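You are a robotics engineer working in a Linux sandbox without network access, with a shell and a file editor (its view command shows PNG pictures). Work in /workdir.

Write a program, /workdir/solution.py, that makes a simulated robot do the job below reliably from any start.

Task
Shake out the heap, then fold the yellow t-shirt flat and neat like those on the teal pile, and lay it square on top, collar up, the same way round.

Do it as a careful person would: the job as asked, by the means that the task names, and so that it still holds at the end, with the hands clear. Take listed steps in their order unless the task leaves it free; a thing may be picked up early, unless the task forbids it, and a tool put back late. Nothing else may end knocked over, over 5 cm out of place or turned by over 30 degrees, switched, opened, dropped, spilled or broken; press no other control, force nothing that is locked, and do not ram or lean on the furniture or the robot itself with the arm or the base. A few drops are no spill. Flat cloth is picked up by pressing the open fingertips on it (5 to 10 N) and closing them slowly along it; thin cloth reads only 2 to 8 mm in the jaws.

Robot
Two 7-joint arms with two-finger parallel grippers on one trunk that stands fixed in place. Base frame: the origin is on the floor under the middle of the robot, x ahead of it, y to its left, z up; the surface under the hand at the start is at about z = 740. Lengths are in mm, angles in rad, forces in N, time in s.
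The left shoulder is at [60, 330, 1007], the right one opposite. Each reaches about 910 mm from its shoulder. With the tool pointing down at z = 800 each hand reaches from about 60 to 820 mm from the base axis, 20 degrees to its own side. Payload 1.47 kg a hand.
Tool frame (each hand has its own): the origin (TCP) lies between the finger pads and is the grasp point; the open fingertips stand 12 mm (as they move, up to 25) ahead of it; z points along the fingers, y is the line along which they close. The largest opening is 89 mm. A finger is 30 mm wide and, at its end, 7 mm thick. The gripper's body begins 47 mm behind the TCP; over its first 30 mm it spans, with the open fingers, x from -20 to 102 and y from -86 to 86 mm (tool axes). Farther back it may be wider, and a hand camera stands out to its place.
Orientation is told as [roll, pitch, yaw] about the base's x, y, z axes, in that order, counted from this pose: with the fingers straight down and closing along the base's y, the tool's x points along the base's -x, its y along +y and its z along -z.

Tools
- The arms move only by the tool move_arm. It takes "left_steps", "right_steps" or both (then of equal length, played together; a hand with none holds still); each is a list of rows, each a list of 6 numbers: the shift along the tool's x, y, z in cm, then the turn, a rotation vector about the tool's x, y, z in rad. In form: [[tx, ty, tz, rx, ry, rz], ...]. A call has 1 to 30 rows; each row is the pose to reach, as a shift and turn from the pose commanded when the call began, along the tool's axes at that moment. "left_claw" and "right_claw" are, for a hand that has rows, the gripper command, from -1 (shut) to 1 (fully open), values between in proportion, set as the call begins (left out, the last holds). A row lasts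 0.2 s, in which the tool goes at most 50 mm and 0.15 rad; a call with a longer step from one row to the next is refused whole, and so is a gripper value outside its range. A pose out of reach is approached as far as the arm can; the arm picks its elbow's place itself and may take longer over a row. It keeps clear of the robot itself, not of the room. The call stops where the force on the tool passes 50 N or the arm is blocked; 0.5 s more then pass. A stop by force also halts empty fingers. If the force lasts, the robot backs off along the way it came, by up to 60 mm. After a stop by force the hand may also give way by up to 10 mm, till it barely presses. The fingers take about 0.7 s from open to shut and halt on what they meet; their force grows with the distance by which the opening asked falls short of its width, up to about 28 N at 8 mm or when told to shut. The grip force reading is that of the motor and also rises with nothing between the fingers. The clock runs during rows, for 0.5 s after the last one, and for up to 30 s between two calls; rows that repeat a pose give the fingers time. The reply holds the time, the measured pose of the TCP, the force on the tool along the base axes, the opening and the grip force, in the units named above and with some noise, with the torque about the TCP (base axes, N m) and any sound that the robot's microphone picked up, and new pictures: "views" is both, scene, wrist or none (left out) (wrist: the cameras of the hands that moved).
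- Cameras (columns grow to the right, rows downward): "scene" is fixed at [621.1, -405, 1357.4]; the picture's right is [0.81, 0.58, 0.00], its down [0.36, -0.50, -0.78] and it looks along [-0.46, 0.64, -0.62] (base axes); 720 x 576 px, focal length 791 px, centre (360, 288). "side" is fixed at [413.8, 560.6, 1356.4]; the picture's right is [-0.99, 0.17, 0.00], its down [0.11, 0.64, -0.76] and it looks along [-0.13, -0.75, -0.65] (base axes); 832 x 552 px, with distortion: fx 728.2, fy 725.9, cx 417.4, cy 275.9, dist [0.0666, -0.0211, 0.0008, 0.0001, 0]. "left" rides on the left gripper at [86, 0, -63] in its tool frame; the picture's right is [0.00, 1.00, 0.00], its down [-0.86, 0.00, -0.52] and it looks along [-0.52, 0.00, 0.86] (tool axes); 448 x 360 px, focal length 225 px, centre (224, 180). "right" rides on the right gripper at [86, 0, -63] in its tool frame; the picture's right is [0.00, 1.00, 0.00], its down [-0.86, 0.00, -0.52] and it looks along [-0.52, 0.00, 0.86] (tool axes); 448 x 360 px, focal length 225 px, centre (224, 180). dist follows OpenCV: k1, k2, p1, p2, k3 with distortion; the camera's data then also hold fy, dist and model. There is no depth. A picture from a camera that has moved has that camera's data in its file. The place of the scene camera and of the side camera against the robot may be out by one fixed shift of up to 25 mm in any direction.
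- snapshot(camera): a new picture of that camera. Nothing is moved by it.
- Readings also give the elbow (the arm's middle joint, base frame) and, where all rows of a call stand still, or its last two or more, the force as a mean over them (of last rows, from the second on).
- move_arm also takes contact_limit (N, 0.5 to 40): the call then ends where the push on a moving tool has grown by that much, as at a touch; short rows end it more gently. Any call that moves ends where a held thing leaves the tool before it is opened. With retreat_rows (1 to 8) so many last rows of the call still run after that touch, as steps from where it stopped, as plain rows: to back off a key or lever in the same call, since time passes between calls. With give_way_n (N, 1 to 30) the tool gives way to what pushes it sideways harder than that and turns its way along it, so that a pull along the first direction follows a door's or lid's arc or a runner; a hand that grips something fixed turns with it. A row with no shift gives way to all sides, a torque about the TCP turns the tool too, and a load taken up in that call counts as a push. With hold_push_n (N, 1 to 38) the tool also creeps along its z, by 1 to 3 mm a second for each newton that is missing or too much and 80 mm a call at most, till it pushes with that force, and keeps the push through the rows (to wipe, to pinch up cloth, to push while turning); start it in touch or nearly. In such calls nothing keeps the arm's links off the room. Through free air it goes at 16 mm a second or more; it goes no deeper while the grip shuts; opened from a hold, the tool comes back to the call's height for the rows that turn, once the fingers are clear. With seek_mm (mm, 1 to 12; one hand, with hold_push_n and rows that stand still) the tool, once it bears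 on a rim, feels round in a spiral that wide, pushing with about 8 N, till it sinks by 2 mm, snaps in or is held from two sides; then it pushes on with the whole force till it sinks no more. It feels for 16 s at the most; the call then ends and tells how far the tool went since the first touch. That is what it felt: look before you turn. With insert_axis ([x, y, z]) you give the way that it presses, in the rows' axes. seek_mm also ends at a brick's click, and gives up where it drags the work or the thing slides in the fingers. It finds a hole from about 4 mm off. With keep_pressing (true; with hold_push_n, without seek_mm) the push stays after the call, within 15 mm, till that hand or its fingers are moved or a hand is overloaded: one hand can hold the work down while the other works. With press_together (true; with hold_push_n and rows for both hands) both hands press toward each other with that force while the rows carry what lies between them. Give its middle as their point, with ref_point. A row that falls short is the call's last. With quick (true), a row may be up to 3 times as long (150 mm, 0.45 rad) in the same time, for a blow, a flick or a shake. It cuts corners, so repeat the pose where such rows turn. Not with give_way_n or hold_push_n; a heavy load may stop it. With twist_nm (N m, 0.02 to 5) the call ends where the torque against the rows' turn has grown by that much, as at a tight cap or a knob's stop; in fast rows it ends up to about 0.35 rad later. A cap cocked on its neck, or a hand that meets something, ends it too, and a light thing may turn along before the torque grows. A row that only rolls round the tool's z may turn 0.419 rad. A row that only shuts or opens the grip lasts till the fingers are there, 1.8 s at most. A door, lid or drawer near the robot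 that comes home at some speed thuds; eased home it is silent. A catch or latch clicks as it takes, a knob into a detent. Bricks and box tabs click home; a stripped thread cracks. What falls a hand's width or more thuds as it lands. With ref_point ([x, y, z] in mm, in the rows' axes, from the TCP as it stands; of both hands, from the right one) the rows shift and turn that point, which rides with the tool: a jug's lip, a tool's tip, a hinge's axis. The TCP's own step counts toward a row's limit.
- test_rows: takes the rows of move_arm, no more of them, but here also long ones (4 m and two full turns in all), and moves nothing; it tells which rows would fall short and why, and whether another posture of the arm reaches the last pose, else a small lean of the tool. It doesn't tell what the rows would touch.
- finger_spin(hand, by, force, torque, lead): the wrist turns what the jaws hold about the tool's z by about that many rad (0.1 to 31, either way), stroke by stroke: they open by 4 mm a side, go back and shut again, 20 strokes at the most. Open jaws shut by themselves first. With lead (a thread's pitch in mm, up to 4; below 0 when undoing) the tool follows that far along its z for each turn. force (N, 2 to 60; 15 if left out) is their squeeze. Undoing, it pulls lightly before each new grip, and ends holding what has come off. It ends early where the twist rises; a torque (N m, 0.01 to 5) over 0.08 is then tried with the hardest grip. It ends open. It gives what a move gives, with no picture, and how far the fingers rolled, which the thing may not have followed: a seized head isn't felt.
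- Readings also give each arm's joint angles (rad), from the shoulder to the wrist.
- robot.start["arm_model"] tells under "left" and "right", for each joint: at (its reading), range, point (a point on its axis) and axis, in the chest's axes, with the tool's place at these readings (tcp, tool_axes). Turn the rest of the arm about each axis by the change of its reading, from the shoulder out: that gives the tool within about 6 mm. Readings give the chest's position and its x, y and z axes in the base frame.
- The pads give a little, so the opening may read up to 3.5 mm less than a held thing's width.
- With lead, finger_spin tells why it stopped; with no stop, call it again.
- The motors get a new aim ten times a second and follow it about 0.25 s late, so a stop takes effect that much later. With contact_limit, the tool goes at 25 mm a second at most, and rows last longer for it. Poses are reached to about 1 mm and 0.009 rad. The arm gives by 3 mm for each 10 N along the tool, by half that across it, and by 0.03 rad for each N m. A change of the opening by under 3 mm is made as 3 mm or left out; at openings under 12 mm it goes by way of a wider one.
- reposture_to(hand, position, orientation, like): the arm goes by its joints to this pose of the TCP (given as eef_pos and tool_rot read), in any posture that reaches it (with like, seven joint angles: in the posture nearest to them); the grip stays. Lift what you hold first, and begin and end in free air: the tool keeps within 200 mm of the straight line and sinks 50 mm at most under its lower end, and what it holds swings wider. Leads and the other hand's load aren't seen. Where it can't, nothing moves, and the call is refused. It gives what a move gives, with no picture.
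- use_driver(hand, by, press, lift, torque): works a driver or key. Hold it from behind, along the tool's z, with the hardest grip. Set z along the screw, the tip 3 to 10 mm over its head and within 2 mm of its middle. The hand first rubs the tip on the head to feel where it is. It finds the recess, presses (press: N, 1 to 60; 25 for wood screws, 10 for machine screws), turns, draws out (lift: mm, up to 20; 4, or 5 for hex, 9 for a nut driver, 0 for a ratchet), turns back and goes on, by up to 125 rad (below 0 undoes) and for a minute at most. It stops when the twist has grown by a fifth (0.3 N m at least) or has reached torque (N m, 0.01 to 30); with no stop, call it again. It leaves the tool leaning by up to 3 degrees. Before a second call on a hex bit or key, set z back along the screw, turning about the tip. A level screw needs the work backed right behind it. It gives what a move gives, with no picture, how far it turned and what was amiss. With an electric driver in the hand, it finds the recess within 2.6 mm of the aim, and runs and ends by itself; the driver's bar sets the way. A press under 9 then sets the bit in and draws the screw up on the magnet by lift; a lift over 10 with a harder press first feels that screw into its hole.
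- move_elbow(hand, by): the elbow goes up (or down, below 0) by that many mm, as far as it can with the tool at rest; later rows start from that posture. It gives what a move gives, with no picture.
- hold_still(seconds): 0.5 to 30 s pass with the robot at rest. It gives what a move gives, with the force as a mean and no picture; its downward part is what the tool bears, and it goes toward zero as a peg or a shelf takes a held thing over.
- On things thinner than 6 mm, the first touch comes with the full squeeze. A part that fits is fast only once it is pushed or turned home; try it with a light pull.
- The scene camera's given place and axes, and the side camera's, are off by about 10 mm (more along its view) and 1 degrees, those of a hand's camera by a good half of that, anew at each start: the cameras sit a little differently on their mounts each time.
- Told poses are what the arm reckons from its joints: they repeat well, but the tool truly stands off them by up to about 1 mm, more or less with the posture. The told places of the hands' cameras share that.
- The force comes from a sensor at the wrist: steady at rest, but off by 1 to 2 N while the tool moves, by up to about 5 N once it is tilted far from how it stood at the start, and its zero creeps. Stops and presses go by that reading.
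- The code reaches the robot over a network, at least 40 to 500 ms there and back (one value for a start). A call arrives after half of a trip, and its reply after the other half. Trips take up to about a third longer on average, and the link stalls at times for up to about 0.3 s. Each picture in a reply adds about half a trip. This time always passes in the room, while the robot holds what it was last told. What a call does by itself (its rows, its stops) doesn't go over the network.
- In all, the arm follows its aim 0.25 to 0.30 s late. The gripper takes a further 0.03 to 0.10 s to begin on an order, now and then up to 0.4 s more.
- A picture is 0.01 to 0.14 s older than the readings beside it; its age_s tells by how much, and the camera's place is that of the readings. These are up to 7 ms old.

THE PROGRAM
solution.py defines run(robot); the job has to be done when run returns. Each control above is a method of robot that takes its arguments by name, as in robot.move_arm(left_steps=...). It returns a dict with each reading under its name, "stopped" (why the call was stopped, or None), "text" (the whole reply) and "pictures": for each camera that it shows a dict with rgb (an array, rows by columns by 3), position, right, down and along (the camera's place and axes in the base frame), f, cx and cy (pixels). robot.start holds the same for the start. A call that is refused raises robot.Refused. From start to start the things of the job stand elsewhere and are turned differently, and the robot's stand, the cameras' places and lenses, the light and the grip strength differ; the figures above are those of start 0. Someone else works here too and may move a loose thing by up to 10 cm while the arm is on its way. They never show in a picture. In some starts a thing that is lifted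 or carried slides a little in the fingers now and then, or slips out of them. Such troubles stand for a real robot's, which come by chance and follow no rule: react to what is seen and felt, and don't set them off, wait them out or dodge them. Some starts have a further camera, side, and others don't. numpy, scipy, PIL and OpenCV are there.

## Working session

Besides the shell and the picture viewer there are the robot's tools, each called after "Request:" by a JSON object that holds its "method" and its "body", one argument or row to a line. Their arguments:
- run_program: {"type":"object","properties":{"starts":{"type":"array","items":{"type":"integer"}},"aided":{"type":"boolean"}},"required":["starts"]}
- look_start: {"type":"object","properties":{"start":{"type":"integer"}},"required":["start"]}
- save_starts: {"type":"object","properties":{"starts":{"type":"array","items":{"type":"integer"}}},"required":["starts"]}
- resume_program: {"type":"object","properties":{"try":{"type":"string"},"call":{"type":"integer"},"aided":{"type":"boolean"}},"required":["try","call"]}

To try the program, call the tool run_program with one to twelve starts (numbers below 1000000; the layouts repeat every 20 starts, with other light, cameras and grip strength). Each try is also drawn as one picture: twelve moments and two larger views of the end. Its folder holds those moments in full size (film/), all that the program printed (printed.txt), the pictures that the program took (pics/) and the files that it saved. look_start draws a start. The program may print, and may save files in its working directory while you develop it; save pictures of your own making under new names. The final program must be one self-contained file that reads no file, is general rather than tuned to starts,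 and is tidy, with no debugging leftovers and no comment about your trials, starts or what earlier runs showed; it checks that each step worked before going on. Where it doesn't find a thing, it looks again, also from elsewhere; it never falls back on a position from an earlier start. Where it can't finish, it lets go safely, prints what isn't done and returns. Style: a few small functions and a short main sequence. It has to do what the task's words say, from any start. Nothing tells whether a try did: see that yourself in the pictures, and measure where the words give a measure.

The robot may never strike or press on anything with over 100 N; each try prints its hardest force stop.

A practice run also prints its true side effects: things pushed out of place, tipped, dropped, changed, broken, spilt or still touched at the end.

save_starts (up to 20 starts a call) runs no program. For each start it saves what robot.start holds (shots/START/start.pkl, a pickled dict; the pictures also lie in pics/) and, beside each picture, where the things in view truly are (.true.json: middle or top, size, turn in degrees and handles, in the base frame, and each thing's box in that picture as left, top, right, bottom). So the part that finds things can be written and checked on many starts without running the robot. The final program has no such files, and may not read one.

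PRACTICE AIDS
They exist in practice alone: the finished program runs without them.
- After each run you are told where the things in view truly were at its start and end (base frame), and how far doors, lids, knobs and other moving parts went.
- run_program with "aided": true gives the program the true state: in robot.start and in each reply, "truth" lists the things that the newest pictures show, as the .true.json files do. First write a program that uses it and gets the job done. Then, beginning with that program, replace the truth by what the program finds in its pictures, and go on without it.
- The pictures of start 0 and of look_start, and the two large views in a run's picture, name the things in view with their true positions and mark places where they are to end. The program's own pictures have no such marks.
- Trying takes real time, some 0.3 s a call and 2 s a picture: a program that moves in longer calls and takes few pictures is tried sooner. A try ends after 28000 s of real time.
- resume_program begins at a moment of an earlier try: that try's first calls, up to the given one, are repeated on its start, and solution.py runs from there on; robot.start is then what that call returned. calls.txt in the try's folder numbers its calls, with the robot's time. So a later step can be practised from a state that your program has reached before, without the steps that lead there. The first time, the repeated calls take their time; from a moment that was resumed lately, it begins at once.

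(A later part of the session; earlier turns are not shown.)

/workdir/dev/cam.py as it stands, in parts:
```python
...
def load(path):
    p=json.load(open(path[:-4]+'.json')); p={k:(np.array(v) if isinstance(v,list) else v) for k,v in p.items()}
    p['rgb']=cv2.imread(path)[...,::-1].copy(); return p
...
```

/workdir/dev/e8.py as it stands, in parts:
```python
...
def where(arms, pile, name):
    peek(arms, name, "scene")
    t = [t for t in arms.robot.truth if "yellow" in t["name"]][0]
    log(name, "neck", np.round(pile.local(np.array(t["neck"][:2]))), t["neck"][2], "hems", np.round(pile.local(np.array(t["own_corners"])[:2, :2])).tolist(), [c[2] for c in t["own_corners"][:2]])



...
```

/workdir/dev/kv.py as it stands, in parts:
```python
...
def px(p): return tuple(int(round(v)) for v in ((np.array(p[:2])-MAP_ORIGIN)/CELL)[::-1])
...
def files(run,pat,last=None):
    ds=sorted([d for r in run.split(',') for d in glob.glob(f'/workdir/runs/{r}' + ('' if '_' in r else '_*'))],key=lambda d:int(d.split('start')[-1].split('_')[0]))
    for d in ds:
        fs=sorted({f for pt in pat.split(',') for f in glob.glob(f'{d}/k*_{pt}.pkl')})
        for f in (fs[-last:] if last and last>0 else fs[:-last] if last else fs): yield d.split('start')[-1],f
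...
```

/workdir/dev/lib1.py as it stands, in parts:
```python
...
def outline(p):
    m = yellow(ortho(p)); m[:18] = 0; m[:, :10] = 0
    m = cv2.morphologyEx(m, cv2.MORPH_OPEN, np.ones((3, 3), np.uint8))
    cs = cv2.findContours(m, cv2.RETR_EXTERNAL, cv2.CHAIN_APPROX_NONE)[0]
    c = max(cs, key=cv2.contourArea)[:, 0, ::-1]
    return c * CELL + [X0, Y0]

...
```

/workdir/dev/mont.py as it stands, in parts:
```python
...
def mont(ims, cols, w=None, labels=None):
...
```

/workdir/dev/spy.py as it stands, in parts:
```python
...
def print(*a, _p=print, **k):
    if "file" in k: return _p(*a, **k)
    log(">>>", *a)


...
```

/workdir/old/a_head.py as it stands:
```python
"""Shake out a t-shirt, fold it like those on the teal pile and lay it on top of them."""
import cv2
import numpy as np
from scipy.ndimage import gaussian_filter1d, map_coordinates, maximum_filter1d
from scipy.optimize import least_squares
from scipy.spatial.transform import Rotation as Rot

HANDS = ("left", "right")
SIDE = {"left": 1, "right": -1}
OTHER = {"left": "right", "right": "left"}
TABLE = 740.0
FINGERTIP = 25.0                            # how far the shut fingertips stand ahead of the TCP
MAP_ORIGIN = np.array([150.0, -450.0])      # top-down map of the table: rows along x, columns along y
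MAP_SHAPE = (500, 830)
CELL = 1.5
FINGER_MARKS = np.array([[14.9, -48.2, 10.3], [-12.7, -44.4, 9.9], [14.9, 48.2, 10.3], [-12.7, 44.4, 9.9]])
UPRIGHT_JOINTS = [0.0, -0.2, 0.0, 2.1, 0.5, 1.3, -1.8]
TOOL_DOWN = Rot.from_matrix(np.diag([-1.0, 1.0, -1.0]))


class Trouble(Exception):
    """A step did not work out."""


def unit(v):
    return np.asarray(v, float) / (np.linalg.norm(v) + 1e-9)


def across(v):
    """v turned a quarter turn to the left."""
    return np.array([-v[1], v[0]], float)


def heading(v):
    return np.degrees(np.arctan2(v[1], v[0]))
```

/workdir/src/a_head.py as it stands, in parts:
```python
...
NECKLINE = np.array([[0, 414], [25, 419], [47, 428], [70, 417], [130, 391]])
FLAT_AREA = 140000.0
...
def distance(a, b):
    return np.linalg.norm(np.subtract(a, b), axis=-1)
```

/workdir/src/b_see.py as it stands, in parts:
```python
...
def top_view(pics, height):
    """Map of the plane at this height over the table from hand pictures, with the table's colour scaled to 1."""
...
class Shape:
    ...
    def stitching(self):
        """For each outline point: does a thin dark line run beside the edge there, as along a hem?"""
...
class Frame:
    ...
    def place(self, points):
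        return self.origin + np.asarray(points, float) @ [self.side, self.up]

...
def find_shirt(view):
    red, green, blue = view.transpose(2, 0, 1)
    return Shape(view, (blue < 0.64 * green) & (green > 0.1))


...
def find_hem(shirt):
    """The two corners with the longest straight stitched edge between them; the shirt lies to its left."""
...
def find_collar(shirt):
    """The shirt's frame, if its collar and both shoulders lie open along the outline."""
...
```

```bash
cd /workdir; cat dev/mk.sh dev/spy.py dev/cap.py dev/mock.py dev/sum.py dev/kv.py dev/t_flat.py; nproc; free -g
```

```text
cd /workdir; cat src/a_head.py src/b_see.py src/c_move.py src/d_job.py dev/spy.py "$@" > solution.py; python3 -m py_compile solution.py && echo ok


# ---- DEV
import time as _time, pickle as _pickle, os as _os, re as _re, sys as _sys


def log(*a):
    with open("log.txt", "a") as f: print(*a, file=f)


def print(*a, _p=print, **k):
    if "file" in k: return _p(*a, **k)
    log(">>>", *a)


def _tag(skip=("play", "go", "picture", "call", "top_view", "<listcomp>", "<dictcomp>", "<genexpr>", "close_on_cloth")):
    f, names = _sys._getframe(1), []
    while f and f.f_code.co_name not in ("run", "dev_run"):
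        if f.f_code.co_name not in skip: names.append(f.f_code.co_name)
        f = f.f_back
    return names


class Stop(BaseException): pass
CAP = 1e9
SPY = None


class Spy:
    def __init__(self, robot):
        global SPY
        SPY = self
        self.r, self.Refused, self.n, self.t0 = robot, robot.Refused, 0, _time.time()
        self.start = dict(robot.start)
        self.no = int(_re.search(r"start(\d+)", _os.getcwd()).group(1))
        self.truth = robot.start.get("truth")
        self.last = robot.start

    def __getattr__(self, name):
        def call(**kw):
            tag = "/".join(_tag()[:3][::-1])
            if self.last["time_s"] > CAP and tag.endswith("pinch") or _os.path.exists("/workdir/STOP"): raise Stop
            try: r = getattr(self.r, name)(**kw)
            except self.Refused as e:
                log("   REFUSED", tag, e); raise
            self.n += 1
            if r.get("truth"): self.truth = r["truth"]
            if "left_eef_pos" in r:
                self.last = r
                odd = [l for l in r["text"].split("\n") if l and not l.startswith(("left_", "right_", "time_s", "chest")) and "joints allow" not in l and "stops so far" not in l and "changed by as much" not in l]
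                log(f"#{self.n} {tag} t={r['time_s']} wall={_time.time()-self.t0:.0f}", *[f"{h[0]}:{np.round(r[h+'_eef_pos']).astype(int)} w{r[h+'_grip_width']} F{np.round(r[h+'_wrist_force']).astype(int)}" for h in HANDS], *["\n      !" + l for l in odd])
                with open("full.txt", "a") as f: print(f"#{self.n} {tag.split('/')[-1]}\n" + r["text"], file=f)
            return r
        return call


_init = Arms.__init__
def _dev_init(self, robot):
    spy = Spy(robot)
    path = f"/workdir/shots/mount_{spy.no}.pkl"
    if robot.start["time_s"] == 0:
        _init(self, spy)
        _pickle.dump((self.mount, self.shoulder), open(path, "wb"))
    else:
        self.robot = spy
        self.reading = robot.start if "left_eef_pos" in robot.start else spy.hold_still(seconds=0.5)
        self.mount, self.shoulder = _pickle.load(open(path, "rb"))
Arms.__init__ = _dev_init

_top_view = top_view
def top_view(pics, height):
    names = [n for n in _tag() if not n.startswith("look")]
    name = {"locate_shirt": "open", "fold_side": "side", "fold_hem_up": "half", "locate_pile": "pile", "check_stack": "end"}.get(names[0] if names else "", "other")
    t = [t for t in SPY.truth or [] if "yellow" in t["name"]]
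    log(f"#{SPY.n} keep {name}", *(["own", np.array(t[0]["own_corners"]).astype(int).tolist(), "neck", t[0]["neck"], "open", t[0]["lies_open"], "top", t[0]["top_z"]] if t else []))
    _pickle.dump(dict(pics=pics, truth=SPY.truth, plane=height), open(f"k{SPY.n:03d}_{name}.pkl", "wb"))
    return _top_view(pics, height)


def _logged(name, show):
    real = globals()[name]
    def call(*a, **k):
        r = real(*a, **k)
        log("   ", name, show(r))
        return r
    globals()[name] = call
_fr = lambda f: None if f is None else (np.round(f.origin).tolist(), round(np.degrees(f.angle), 1))
_logged("fit_box", lambda r: (_fr(r[0]), np.round(r[1]).tolist(), round(float(r[2]), 1)))
_logged("fit_body", lambda r: (_fr(r[0]), round(float(r[1]), 1)))
_logged("find_collar", _fr)
_logged("find_hem", lambda r: r and np.round(r).tolist())
_logged("find_shirt", lambda r: (round(r.area / FLAT_AREA, 2), np.round(r.middle).tolist()))


def peek(arms, name, *cams):
    for c in cams:
        cv2.imwrite(f"p{arms.robot.n:03d}_{name}_{c}.jpg", arms.robot.snapshot(camera=c)["pictures"][c]["rgb"][..., ::-1])


_run = run
def run(robot):
    try: (globals().get("dev_run") or _run)(robot)
    except Stop: log("STOPPED")
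CAP = 380
import pickle,sys,glob,numpy as np,os,time
os.makedirs('/tmp/mock_start7',exist_ok=True); os.chdir('/tmp/mock_start7')
src=''.join(open('/workdir/src/'+f).read() for f in ('a_head.py','b_see.py','c_move.py','d_job.py'))
exec(src)
class Mock:
    class Refused(Exception): pass
    def __init__(s):
        s.start=pickle.load(open('/workdir/shots/7/start.pkl','rb')); s.r={k:v for k,v in s.start.items() if k!='pictures'}; s.r['stopped']=None
    def move_arm(s,**kw):
        k=3 if kw.get('quick') else 1
        for h in HANDS:
            rows=kw.get(h+'_steps')
            if rows is None: continue
            assert 1<=len(rows)<=30
            rows=np.array(rows); P=np.vstack([np.zeros(3),rows[:,:3]*10]); R=Rot.from_rotvec(np.vstack([np.zeros(3),rows[:,3:]]))
            d=np.linalg.norm(np.diff(P,axis=0),axis=1).max(); a=(R[:-1].inv()*R[1:]).magnitude().max()
            assert d<=50*k and a<=.15*k,(d,a)
            R0=Rot.from_euler('xyz',s.r[h+'_tool_rot'])*TOOL_DOWN
            s.r[h+'_eef_pos']=np.array(s.r[h+'_eef_pos'])+R0.apply(P[-1]); s.r[h+'_tool_rot']=(R0*R[-1]*TOOL_DOWN.inv()).as_euler('xyz')
            if h+'_claw' in kw:
                assert -1<=kw[h+'_claw']<=1
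                s.r[h+'_grip_width']=max(3,(kw[h+'_claw']+1)*44.5)
            n=len(rows)
        s.r['time_s']+=n*.2+.5
        f=sys._getframe(1); names=[]
        while f.f_code.co_name!='run': names.append(f.f_code.co_name); f=f.f_back
        print(round(s.r['time_s']),'/'.join(names[::-1][1:-1]),*[np.round(p).astype(int) for p in Arms.at(type('A',(),{'reading':s.r})).values()])
        return dict(s.r)
    def reposture_to(s,**kw): return dict(s.r)
    def hold_still(s,**kw): return dict(s.r)
    def snapshot(s,camera): return s.start
seq=sys.argv[1:]
real=top_view
def top_view(pics,h):
    f=seq.pop(0)
    if f=='heap': return real([Mock().start['pictures'][c] for c in HANDS],h)
    return real(pickle.load(open('/workdir/runs/'+f+'.pkl','rb'))['pics'],h)
t=time.time()
try: run(Mock())
except IndexError as e: print('end of pictures',e)
print(time.time()-t)
import sys,glob,re
for d in sorted(glob.glob(f'/workdir/runs/{sys.argv[1]}'+('' if '_' in sys.argv[1] else '_*')),key=lambda d:int(d.split('start')[-1].split('_')[0])):
    out=[];last=None;t=0
    for l in open(d+'/log.txt'):
        m=re.match(r'#(\d+) (\S+) t=([\d.]+)',l)
        if m:
            t=float(m.group(3)); tag=m.group(2)
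            k=next((v for n,v in (('pull_out','P'),('spread_by_sh','S'),('spread_by_hem','H'),('loosen','G'),('fold_side','f'),('fold_hem','h'),('check_stack','?'),('stack','T'),('let_go',None),('locate',None)) if n in tag),None)
            if k and k!=last: out.append(k)
            last=k
        elif 'find_shirt' in l and out and out[-1] in 'PSHG': out.append(re.search(r'\(([\d.]+)',l).group(1)[1:] if not '(1.' in l else '1.0')
        elif l.startswith('>>>'): out.append(f'[{t:.0f} {l[4:].strip().replace("Starting over: ","")[:70]}]')
        elif l.strip().startswith('!') or 'REFUSED' in l: out.append('!')
    print(d.split('start')[-1],' '.join(out).replace(' .','.'),f't={t:.0f}')
import sys,glob,pickle,os; sys.path.insert(0,'/workdir/dev')
exec(''.join(open('/workdir/src/'+f).read() for f in ('a_head.py','b_see.py')))
from mont import mont
def px(p): return tuple(int(round(v)) for v in ((np.array(p[:2])-MAP_ORIGIN)/CELL)[::-1])
def kview(f,marks=True):
    k=pickle.load(open(f,'rb')); n=os.path.basename(f)
    onpile='end' in n or 'pile' in n
    view=top_view(k['pics'],k['plane'])
    im=np.ascontiguousarray((view[...,::-1]*170).clip(0,255).astype(np.uint8))
    for x in range(200,900,100):
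        for y in range(-400,800,100): cv2.circle(im,px((x,y)),1,(255,0,0),-1)
    if 'open' in n:
        try:
            sh=find_shirt(view); hem=find_hem(sh); fr=find_collar(sh)
            for p,s in zip(sh.outline,sh.stitching()):
                if s: cv2.circle(im,px(p),1,(255,0,0),-1)
            for p in hem or []: cv2.circle(im,px(p),9,(255,0,255),2)
            for s in (1,-1) if fr else []: cv2.circle(im,px(fr.place((135*s,376))),9,(0,160,0),2)
        except Trouble: pass
    for t in k['truth'] or []:
        if 'yellow' in t['name'] and marks:
            for c,q in zip('HhSsN',t['own_corners']+[t['neck']]): cv2.circle(im,px(q),2,(0,0,255),-1); cv2.putText(im,c,px(q),0,.7 if 'open' in n else .45,(0,0,220),2 if 'open' in n else 1)
        if 'teal' in t['name'] and onpile and t['centre'][2]>760:
            F=Frame(*t['centre'][:2],np.radians(t['yaw']+90)); cv2.polylines(im,[np.array([px(p) for p in F.place(np.array([[1,1],[1,-1],[-1,-1],[-1,1]])*[94.5,114.5])])],True,(255,0,255),1)
    return im[50:300,530:780] if onpile else im[20:270,190:440] if 'half' in n else im[10:390,125:505] if 'side' in n else im[10:400,90:550]
def files(run,pat,last=None):
    ds=sorted([d for r in run.split(',') for d in glob.glob(f'/workdir/runs/{r}' + ('' if '_' in r else '_*'))],key=lambda d:int(d.split('start')[-1].split('_')[0]))
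    for d in ds:
        fs=sorted({f for pt in pat.split(',') for f in glob.glob(f'{d}/k*_{pt}.pkl')})
        for f in (fs[-last:] if last and last>0 else fs[:-last] if last else fs): yield d.split('start')[-1],f
if __name__=='__main__':
    run,pat,cols,w=sys.argv[1],sys.argv[2],int(sys.argv[3]),int(sys.argv[4])
    fs=list(files(run,pat,int(sys.argv[5]) if len(sys.argv)>5 else None))
    cv2.imwrite(os.environ.get('OUT','/workdir/view/a.jpg'),mont([kview(f) for n,f in fs],cols,w,[n+' '+os.path.basename(f)[1:-4] for n,f in fs]))
import sys; sys.path.insert(0,'/workdir/dev')
from kv import *
ims=[];lab=[]
for n,f in files(sys.argv[1],'open'):
    k=pickle.load(open(f,'rb'))
    try: sh=find_shirt(top_view(k['pics'],3))
    except Trouble: continue
    fr=find_collar(sh)
    if sh.area>.88*FLAT_AREA:
        im=kview(f); s=''
        if fr:
            b,g=fit_body(sh,fr); p=b.local(sh.outline)[:,0]; s=f'gap {g:.0f} sl {p.min():.0f} {p.max():.0f} pr {int(shows_print(sh))}'
        ims.append(im[:,40:420]); lab.append(f'{n} {os.path.basename(f)[1:4]} {s}')
cv2.imwrite('/workdir/view/a.jpg',mont(ims,5,390,lab))
2
               total        used        free      shared  buff/cache   available
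Mem:               3           0           3           0           0           3
Swap:              0           0           0
```

```bash
cd /workdir; python3 dev/sum.py 014; ls runs; ls runs/014_start17 runs/014_start17/film; cat runs/014_start17/printed.txt | head -30; cat shots/7/pics/000_scene.true.json
```

```text
0 P.3 H ! [56 a move ended early: out of reach] P.31 G.71 H ! [156 a move ended early: out of reach] P.28 H ! [223 a move ended early: out of reach] P.3 G.41 H [308 the cloth is not in the fingers] H ! [342 a move ended early: out of reach] P.4 t=390
1 P.31 H ! [54 a move ended early: out of reach] H ! [91 a move ended early: out of reach] P.37 G.66 H ! [187 a move ended early: out of reach] P.45 G.76 S.98 S 1.0 H ! [355 a move ended early: out of reach] P.34 t=401
2 P.33 G.63 G.73 P.33 P.41 G.69 S ! [230 a move ended early: out of reach] P.41 G.66 H ! [330 a move ended early: out of reach] P.31 G t=382
3 P.35 G.53 G.42 P.31 P.4 H ! [181 a move ended early: out of reach] P.36 H ! [251 a move ended early: out of reach] H ! [288 a move ended early: out of reach] P.37 G.63 G.78 t=396
4 P.36 H ! [59 a move ended early: out of reach] P.32 G.59 H ! [163 a move ended early: out of reach] H ! [203 a move ended early: out of reach] P.33 H ! [275 a move ended early: out of reach] P.29 G.57 H ! [365 a move ended early: out of reach] P.38 t=408
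6 P.29 G.55 G.72 S.98 H ! [192 a move ended early: out of reach] P.35 G.7 G.79 H ! [352 a move ended early: out of reach] P.35 t=402
8 P.3 G.49 G 1.0 S.98 S 1.0 H ! [200 a move ended early: out of reach] P.32 G.72 H ! [300 a move ended early: out of reach] P.34 G.69 H t=381
9 P.29 G.45 G.77 H ! [121 a move ended early: out of reach] H ! [157 a move ended early: out of reach] H ! [188 a move ended early: out of reach] P.36 H ! [258 a move ended early: out of reach] P.35 G.48 G.9 S 1.0 t=404
13 P.34 G.48 G.66 S.98 H ! [183 a move ended early: out of reach] P.38 G.62 S.97 f h t=393
14 P.31 G.47 G [90 the cloth is not in the fingers] P.26 G.5 G.58 P.37 P.54 S ! [293 a move ended early: out of reach] P.41 S 1.0 f t=384
17 P.33 G.53 G.69 P.44 S.96 f h T ? [291 The shirt lies folded on the pile.] t=291
18 P.3 G.75 S ! [83 a move ended early: out of reach] P.28 G.49 S.73 G.6 S ! [245 a move ended early: out of reach] H ! [279 a move ended early: out of reach] H ! [311 a move ended early: out of reach] P.31 G.42 t=392
002_start0
003_start0
003_start3
003_start5
003_start8
004_start0
004_start1
004_start10
004_start11
004_start2
004_start3
004_start4
004_start5
004_start6
004_start7
004_start8
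004_start9
005_start0
006_start3
007_start7
008_start7
009_start7
010_start7
011_start7
012_start7
013_start7
014_start0
014_start1
014_start13
014_start14
014_start17
014_start18
014_start2
014_start3
014_start4
014_start6
014_start8
014_start9
runs/014_start17:
calls.txt
film
film.png
full.txt
k005_open.pkl
k017_open.pkl
k031_open.pkl
k044_open.pkl
k057_open.pkl
k071_open.pkl
k080_side.pkl
k089_side.pkl
k100_half.pkl
k103_pile.pkl
k105_pile.pkl
k118_end.pkl
log.txt
pics
printed.txt
solution.py

runs/014_start17/film:
00_0s.png
01_16s.png
02_36s.png
03_55s.png
04_77s.png
05_97s.png
06_119s.png
07_144s.png
08_176s.png
09_212s.png
10_260s.png
11_291s.png
{"time_s": 0.0, "things": [{"name": "yellow t-shirt", "centre": [423.0, 59.0, 772.0], "corners": [[322.0, 111.0, 744.0], [471.0, -58.0, 748.0], [521.0, 15.0, 742.0], [352.0, 159.0, 744.0]], "top_z": 851.0, "own_corners": [[344.0, 55.0, 741.0], [416.0, 64.0, 741.0], [472.0, -39.0, 741.0], [368.0, 136.0, 741.0]], "lies_open": 0.2, "neck": [507.0, 37.0, 745.0], "box": [282, 394, 481, 576]}, {"name": "folded teal t-shirt", "centre": [401.0, 538.0, 771.0], "size": [189.0, 229.0, 21.0], "yaw": -81.0, "tilt": 0, "foot_top_z": [761.0, 782.0], "box": [527, 210, 720, 332]}, {"name": "folded teal t-shirt", "centre": [412.0, 549.0, 750.0], "size": [189.0, 229.0, 21.0], "yaw": -84.0, "tilt": 0, "foot_top_z": [738.0, 762.0], "box": [530, 272, 720, 347]}]}
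```

```bash
cd /workdir; python3 dev/t_flat.py 014; python3 dev/kv.py 014 'side,half,end' 6 320; cp view/a.jpg view/b.jpg; python3 dev/t_flat.py 014
```

```text
(no output)
```

View /workdir/view/a.jpg

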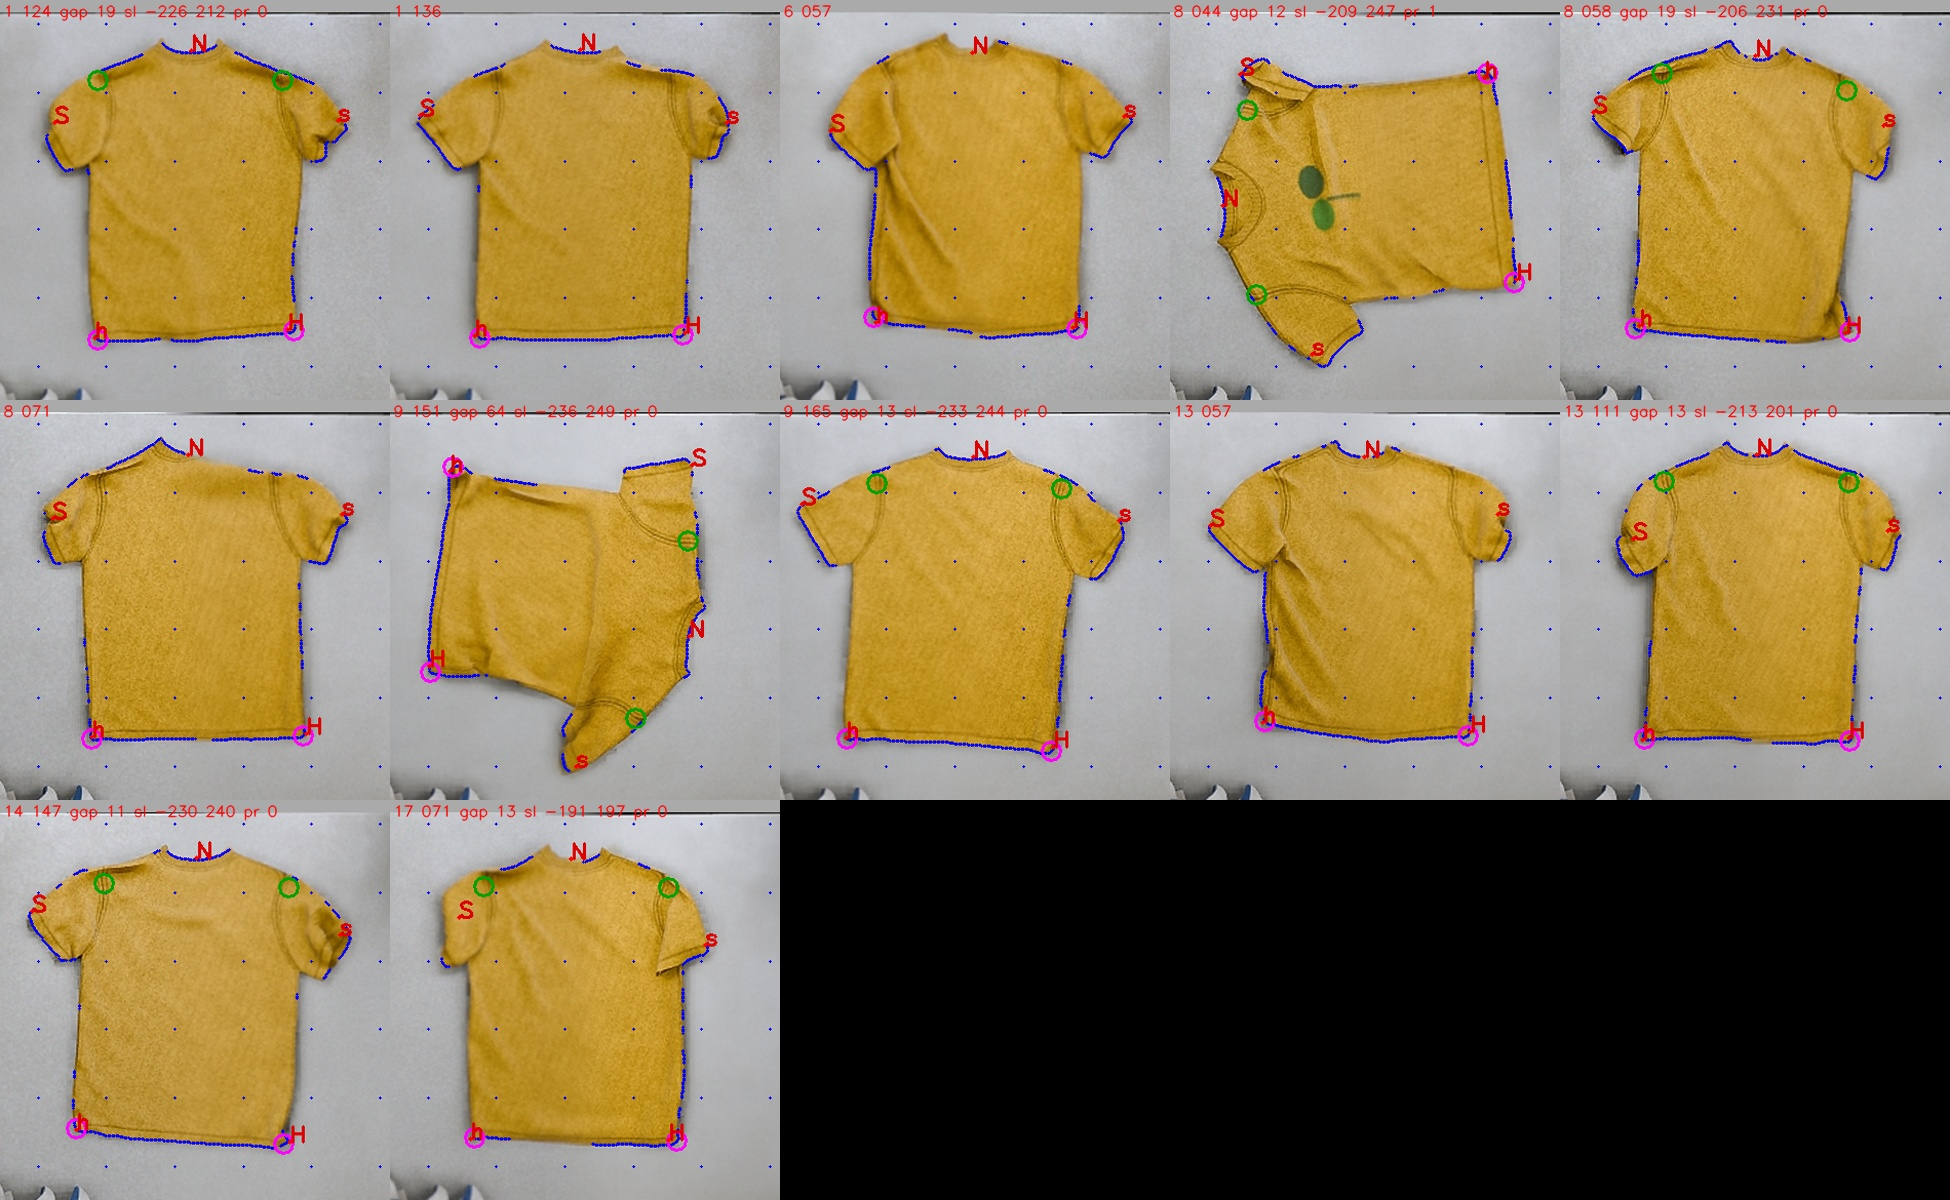

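View /workdir/view/b.jpg

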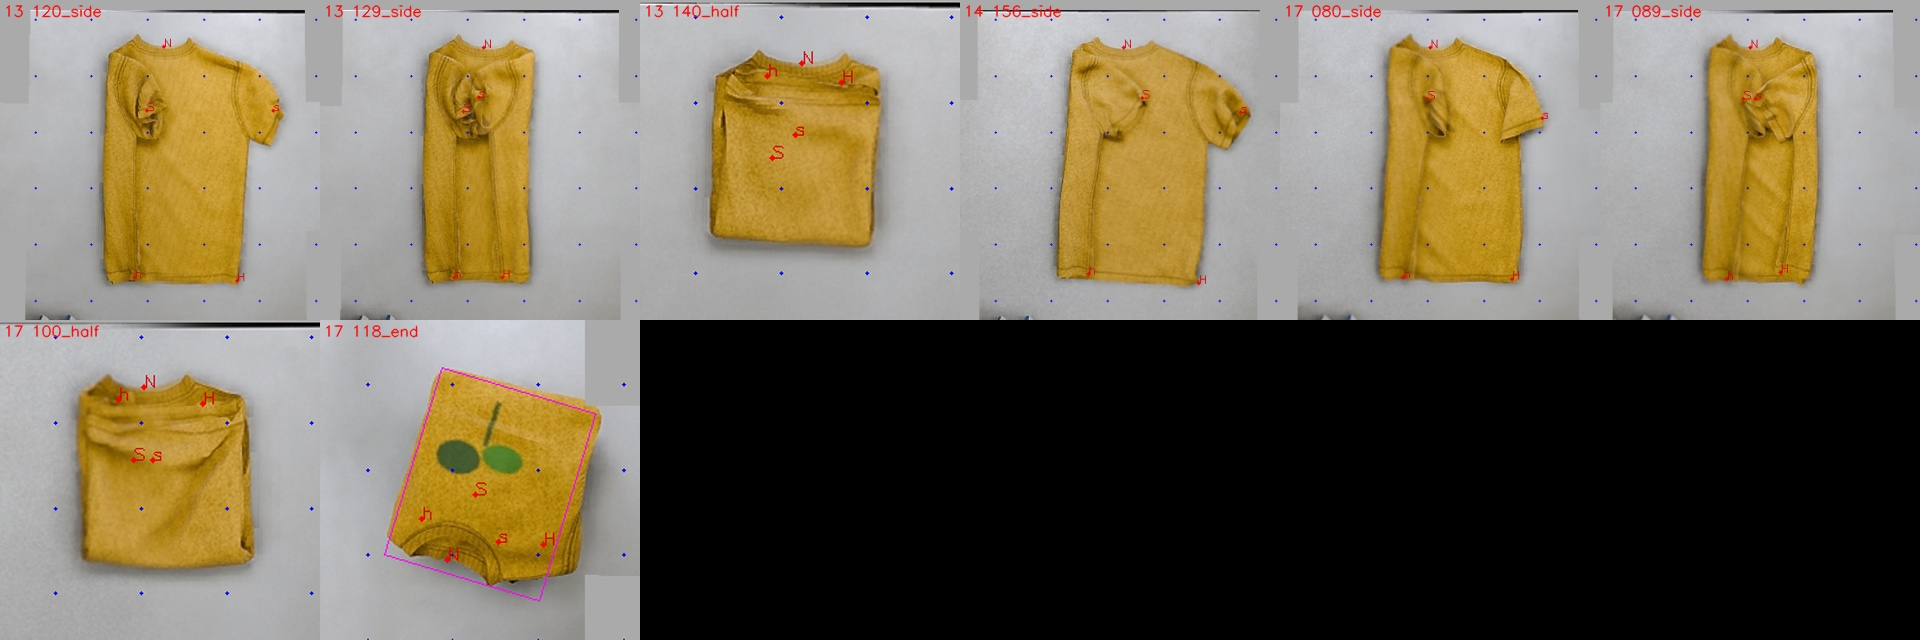

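View /workdir/runs/014_start17/film.png

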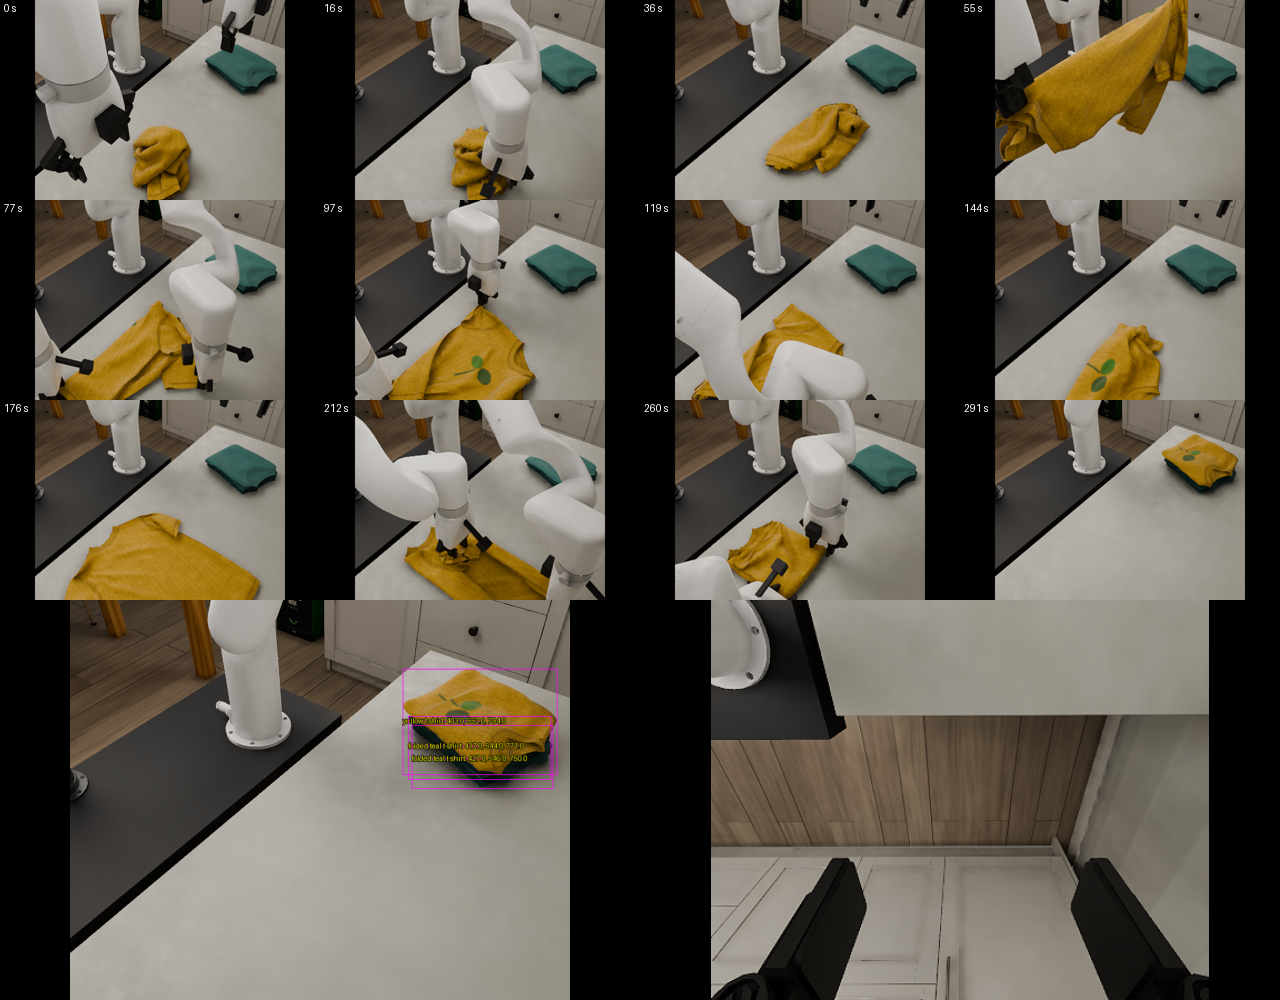

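```bash
cd /workdir; ls runs/004_start0 | head -30; cat dev/t_hem.py; cat > dev/ds.py <<'EOF'
import sys; sys.path.insert(0,'/workdir/dev')
from kv import *
def states(runs):
    """(label, shirt, truth) for each open state; views are cached."""
    os.makedirs('/tmp/views',exist_ok=True)
    for n,f in files(runs,'open'):
        c='/tmp/views/'+f.split('runs/')[1].replace('/','_')
        if not os.path.exists(c):
            k=pickle.load(open(f,'rb')); pickle.dump((top_view(k['pics'],k['plane']).astype(np.float16),k['truth']),open(c,'wb'))
        v,t=pickle.load(open(c,'rb'))
        try: sh=find_shirt(v.astype(np.float32))
        except Trouble: continue
        yield f.split('runs/')[1][1:3]+':'+n+' '+os.path.basename(f)[1:4],sh,next((x for x in t or [] if 'yellow' in x['name']),None)
def base(sh): return np.ascontiguousarray((sh.view[...,::-1]*170).clip(0,255).astype(np.uint8))
def crop(im): return im[10:400,110:530]
def draw_truth(im,t):
    for c,q in zip('HhSsN',t['own_corners']+[t['neck']]) if t else []: cv2.circle(im,px(q),2,(0,0,255),-1); cv2.putText(im,c,px(q),0,.7,(0,0,220),2)
EOF
cat > dev/t_col.py <<'EOF'
from ds import *
rows=[]
for lab,shirt,t in states(sys.argv[1]):
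    count = len(shirt.outline)
    runs = shirt.outline[(np.arange(count)[:, None] + np.arange(-66, 67)) % count] @ [1, 1j]
    middles, chords = (runs[:, 0] + runs[:, -1]) / 2, runs[:, -1] - runs[:, 0]
    local = (runs - middles[:, None]) * np.exp(-1j * np.angle(chords))[:, None]
    to_hem = np.interp(np.abs(local.real), *NECKLINE.T) + local.imag
    error = np.where(np.abs(chords) > 225, to_hem.std(1), np.inf)
    best = np.argmin(error)
    rows.append((error[best],lab,round(shirt.area/FLAT_AREA,2),round(distance(shirt.outline[best],t['neck'][:2])),round(distance(shirt.outline,t['neck'][:2]).min())))
for r in sorted(rows):
    if r[0]<6 or r[4]<12: print('%.1f'%r[0],*r[1:])
print(len(rows))
EOF
cd dev; time python3 t_col.py 014
```

```text
calls.txt
film
film.png
full.txt
log.txt
pics
printed.txt
s002_heap_right.pkl
s009_trail_left.pkl
s018_trail_right.pkl
s025_hang_scene.pkl
s029_diag_right.pkl
s036_hang_scene.pkl
s040_sleeves_right.pkl
s047_hang_scene.pkl
s051_hems_right.pkl
solution.py
import sys,glob,pickle,os,time; sys.path.insert(0,'/workdir/dev')
exec(open('/workdir/src/a_head.py').read()+open('/workdir/src/b_see.py').read())
from mont import mont
def px(p): return tuple(int(v) for v in ((np.array(p[:2])-MAP_ORIGIN)/CELL)[::-1])
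def draw(sh,truth=None):
    im=np.ascontiguousarray((sh.view[...,::-1]*170).clip(0,255).astype(np.uint8))
    st=sh.stitching(); hem=find_hem(sh); fr=find_collar(sh)
    for p,s in zip(sh.outline,st): cv2.circle(im,px(p),1 if s else 0,(255,0,0) if s else (0,0,0),-1)
    if hem is not None:
        for p in hem: cv2.circle(im,px(p),9,(255,0,255),2)
    if fr is not None:
        for s in (1,-1): cv2.circle(im,px(fr.place((135*s,376))),9,(0,160,0),2)
    for t in truth or []:
        if 'yellow' in t['name']:
            for n,q in zip('HhSsN',t['own_corners']+[t['neck']]): cv2.putText(im,n,px(q),0,.6,(0,0,220),2)
    return im
if __name__=='__main__':
    ims=[];lab=[]
    for i in range(12):
        s=pickle.load(open(f'/workdir/shots/{i}/start.pkl','rb'))
        e=mount_error(s['pictures']['right'],np.array(s['right_eef_pos']),Rot.from_euler('xyz',s['right_tool_rot'])*TOOL_DOWN)
        for f in sorted(glob.glob(f'/workdir/runs/004_start{i}/s*_right.pkl')):
            if 'trail' in f or 'heap' in f: continue
            p=pickle.load(open(f,'rb')); q=corrected(p,e); FINGER_ROW=400
            sh=find_shirt(top_view([q],3))
            ims.append(draw(sh,p['truth'])[:360,80:530]); lab.append(f'{i} {os.path.basename(f)[5:-10]}')
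    cv2.imwrite('/workdir/view/a.jpg',mont(ims,7,280,lab))
1.6 14:2 082 0.69 2 2
1.8 14:13 111 0.97 2 2
1.8 14:6 043 0.72 5 2
2.1 14:14 134 0.41 4 3
2.1 14:17 057 0.44 5 5
2.1 14:14 108 0.54 2 2
2.2 14:1 124 0.98 4 4
2.2 14:13 097 0.62 3 1
2.3 14:14 147 1.03 4 3
2.3 14:9 151 0.9 4 1
2.4 14:17 071 0.96 8 3
2.4 14:9 165 1.04 7 4
2.6 14:13 043 0.66 7 2
2.7 14:1 110 0.76 4 1
2.8 14:18 098 0.6 5 4
2.8 14:8 044 1.0 4 2
3.1 14:0 158 0.4 11 6
3.2 14:8 058 0.98 5 5
3.4 14:18 071 0.49 5 4
3.4 14:18 031 0.75 3 2
3.7 14:9 058 0.26 116 42
3.8 14:13 071 0.29 82 56
3.9 14:1 136 1.0 101 5
4.0 14:13 057 0.98 5 2
4.2 14:2 031 0.63 94 1
4.3 14:8 017 0.3 148 8
4.3 14:18 017 0.3 196 5
4.4 14:13 016 0.34 207 4
4.4 14:14 122 0.24 148 2
4.4 14:0 146 0.21 134 5
4.5 14:17 044 0.69 100 3
4.5 14:18 057 0.28 73 13
4.5 14:4 071 0.29 82 32
4.6 14:14 031 0.47 108 2
4.6 14:4 137 0.57 6 0
4.6 14:6 057 0.98 4 0
4.7 14:6 098 0.7 93 2
4.7 14:2 148 0.31 20 15
4.8 14:3 067 0.4 62 1
4.8 14:2 108 0.41 188 2
4.8 14:17 031 0.53 109 8
4.8 14:1 096 0.45 111 64
4.8 14:9 138 0.48 83 2
4.8 14:6 071 0.29 129 1
4.9 14:18 112 0.23 140 10
4.9 14:6 030 0.55 96 3
5.0 14:8 085 0.32 114 14
5.0 14:3 145 0.63 154 2
5.0 14:18 140 0.16 75 1
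5.1 14:4 017 0.36 244 1
5.1 14:0 109 0.3 34 34
5.2 14:3 016 0.35 127 0
5.2 14:1 031 0.29 57 38
5.3 14:1 162 0.34 74 7
5.3 14:14 056 0.26 127 29
5.3 14:17 017 0.33 131 2
5.3 14:3 043 0.42 94 17
5.4 14:6 084 0.35 67 66
5.4 14:9 031 0.45 114 18
5.4 14:1 150 0.31 163 19
5.5 14:6 125 0.32 76 4
5.5 14:4 111 0.24 83 33
5.6 14:1 017 0.31 148 10
5.7 14:13 083 0.38 80 29
5.7 14:9 044 0.77 104 67
5.8 14:8 071 1.0 113 2
5.8 14:2 017 0.33 88 53
5.8 14:6 137 0.35 81 54
5.9 14:9 072 0.27 93 40
5.9 14:4 160 0.38 280 38
5.9 14:4 043 0.32 124 2
6.0 14:14 070 0.5 116 3
6.1 14:14 017 0.31 163 5
6.2 14:13 030 0.48 149 3
6.2 14:8 031 0.49 112 5
6.3 14:2 044 0.73 80 1
6.4 14:4 097 0.33 3 2
6.5 14:3 132 0.37 239 2
6.5 14:9 124 0.35 201 6
6.6 14:9 086 0.32 112 10
6.9 14:3 055 0.31 107 2
6.9 14:3 030 0.53 138 4
7.0 14:14 095 0.37 241 6
7.1 14:3 092 0.36 134 1
7.1 14:4 123 0.29 11 6
7.2 14:2 096 0.25 143 11
7.2 14:6 016 0.29 102 1
7.5 14:9 112 0.27 177 3
7.7 14:4 148 0.31 148 2
7.8 14:18 126 0.16 88 5
7.8 14:0 043 0.31 154 8
8.9 14:4 031 0.24 126 4
9.6 14:0 031 0.18 13 1
inf 14:8 005 0.2 20 10
140
real	0m21.943s
user	0m20.834s
sys	0m2.322s
```

```bash
cd /workdir/dev; cat > t_v.py <<'EOF'
from ds import *
ims=[];labs=[]
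for lab,sh,t in states(sys.argv[1]):
    if float(sys.argv[2])<=sh.area/FLAT_AREA<float(sys.argv[3]):
        im=base(sh); hem=find_hem(sh); fr=find_collar(sh)
        for p,s in zip(sh.outline,sh.stitching()):
            if s: cv2.circle(im,px(p),1,(255,0,0),-1)
        for p in hem or []: cv2.circle(im,px(p),9,(255,0,255),2)
        for s in (1,-1) if fr else []: cv2.circle(im,px(fr.place((135*s,376))),9,(0,160,0),2)
        draw_truth(im,t); ims.append(crop(im)); labs.append(lab+' %.2f'%(sh.area/FLAT_AREA))
cv2.imwrite('/workdir/view/a.jpg',mont(ims,7,280,labs)); print(len(ims))
EOF
python3 t_v.py 014 0.43 0.88
```

```text
37
```

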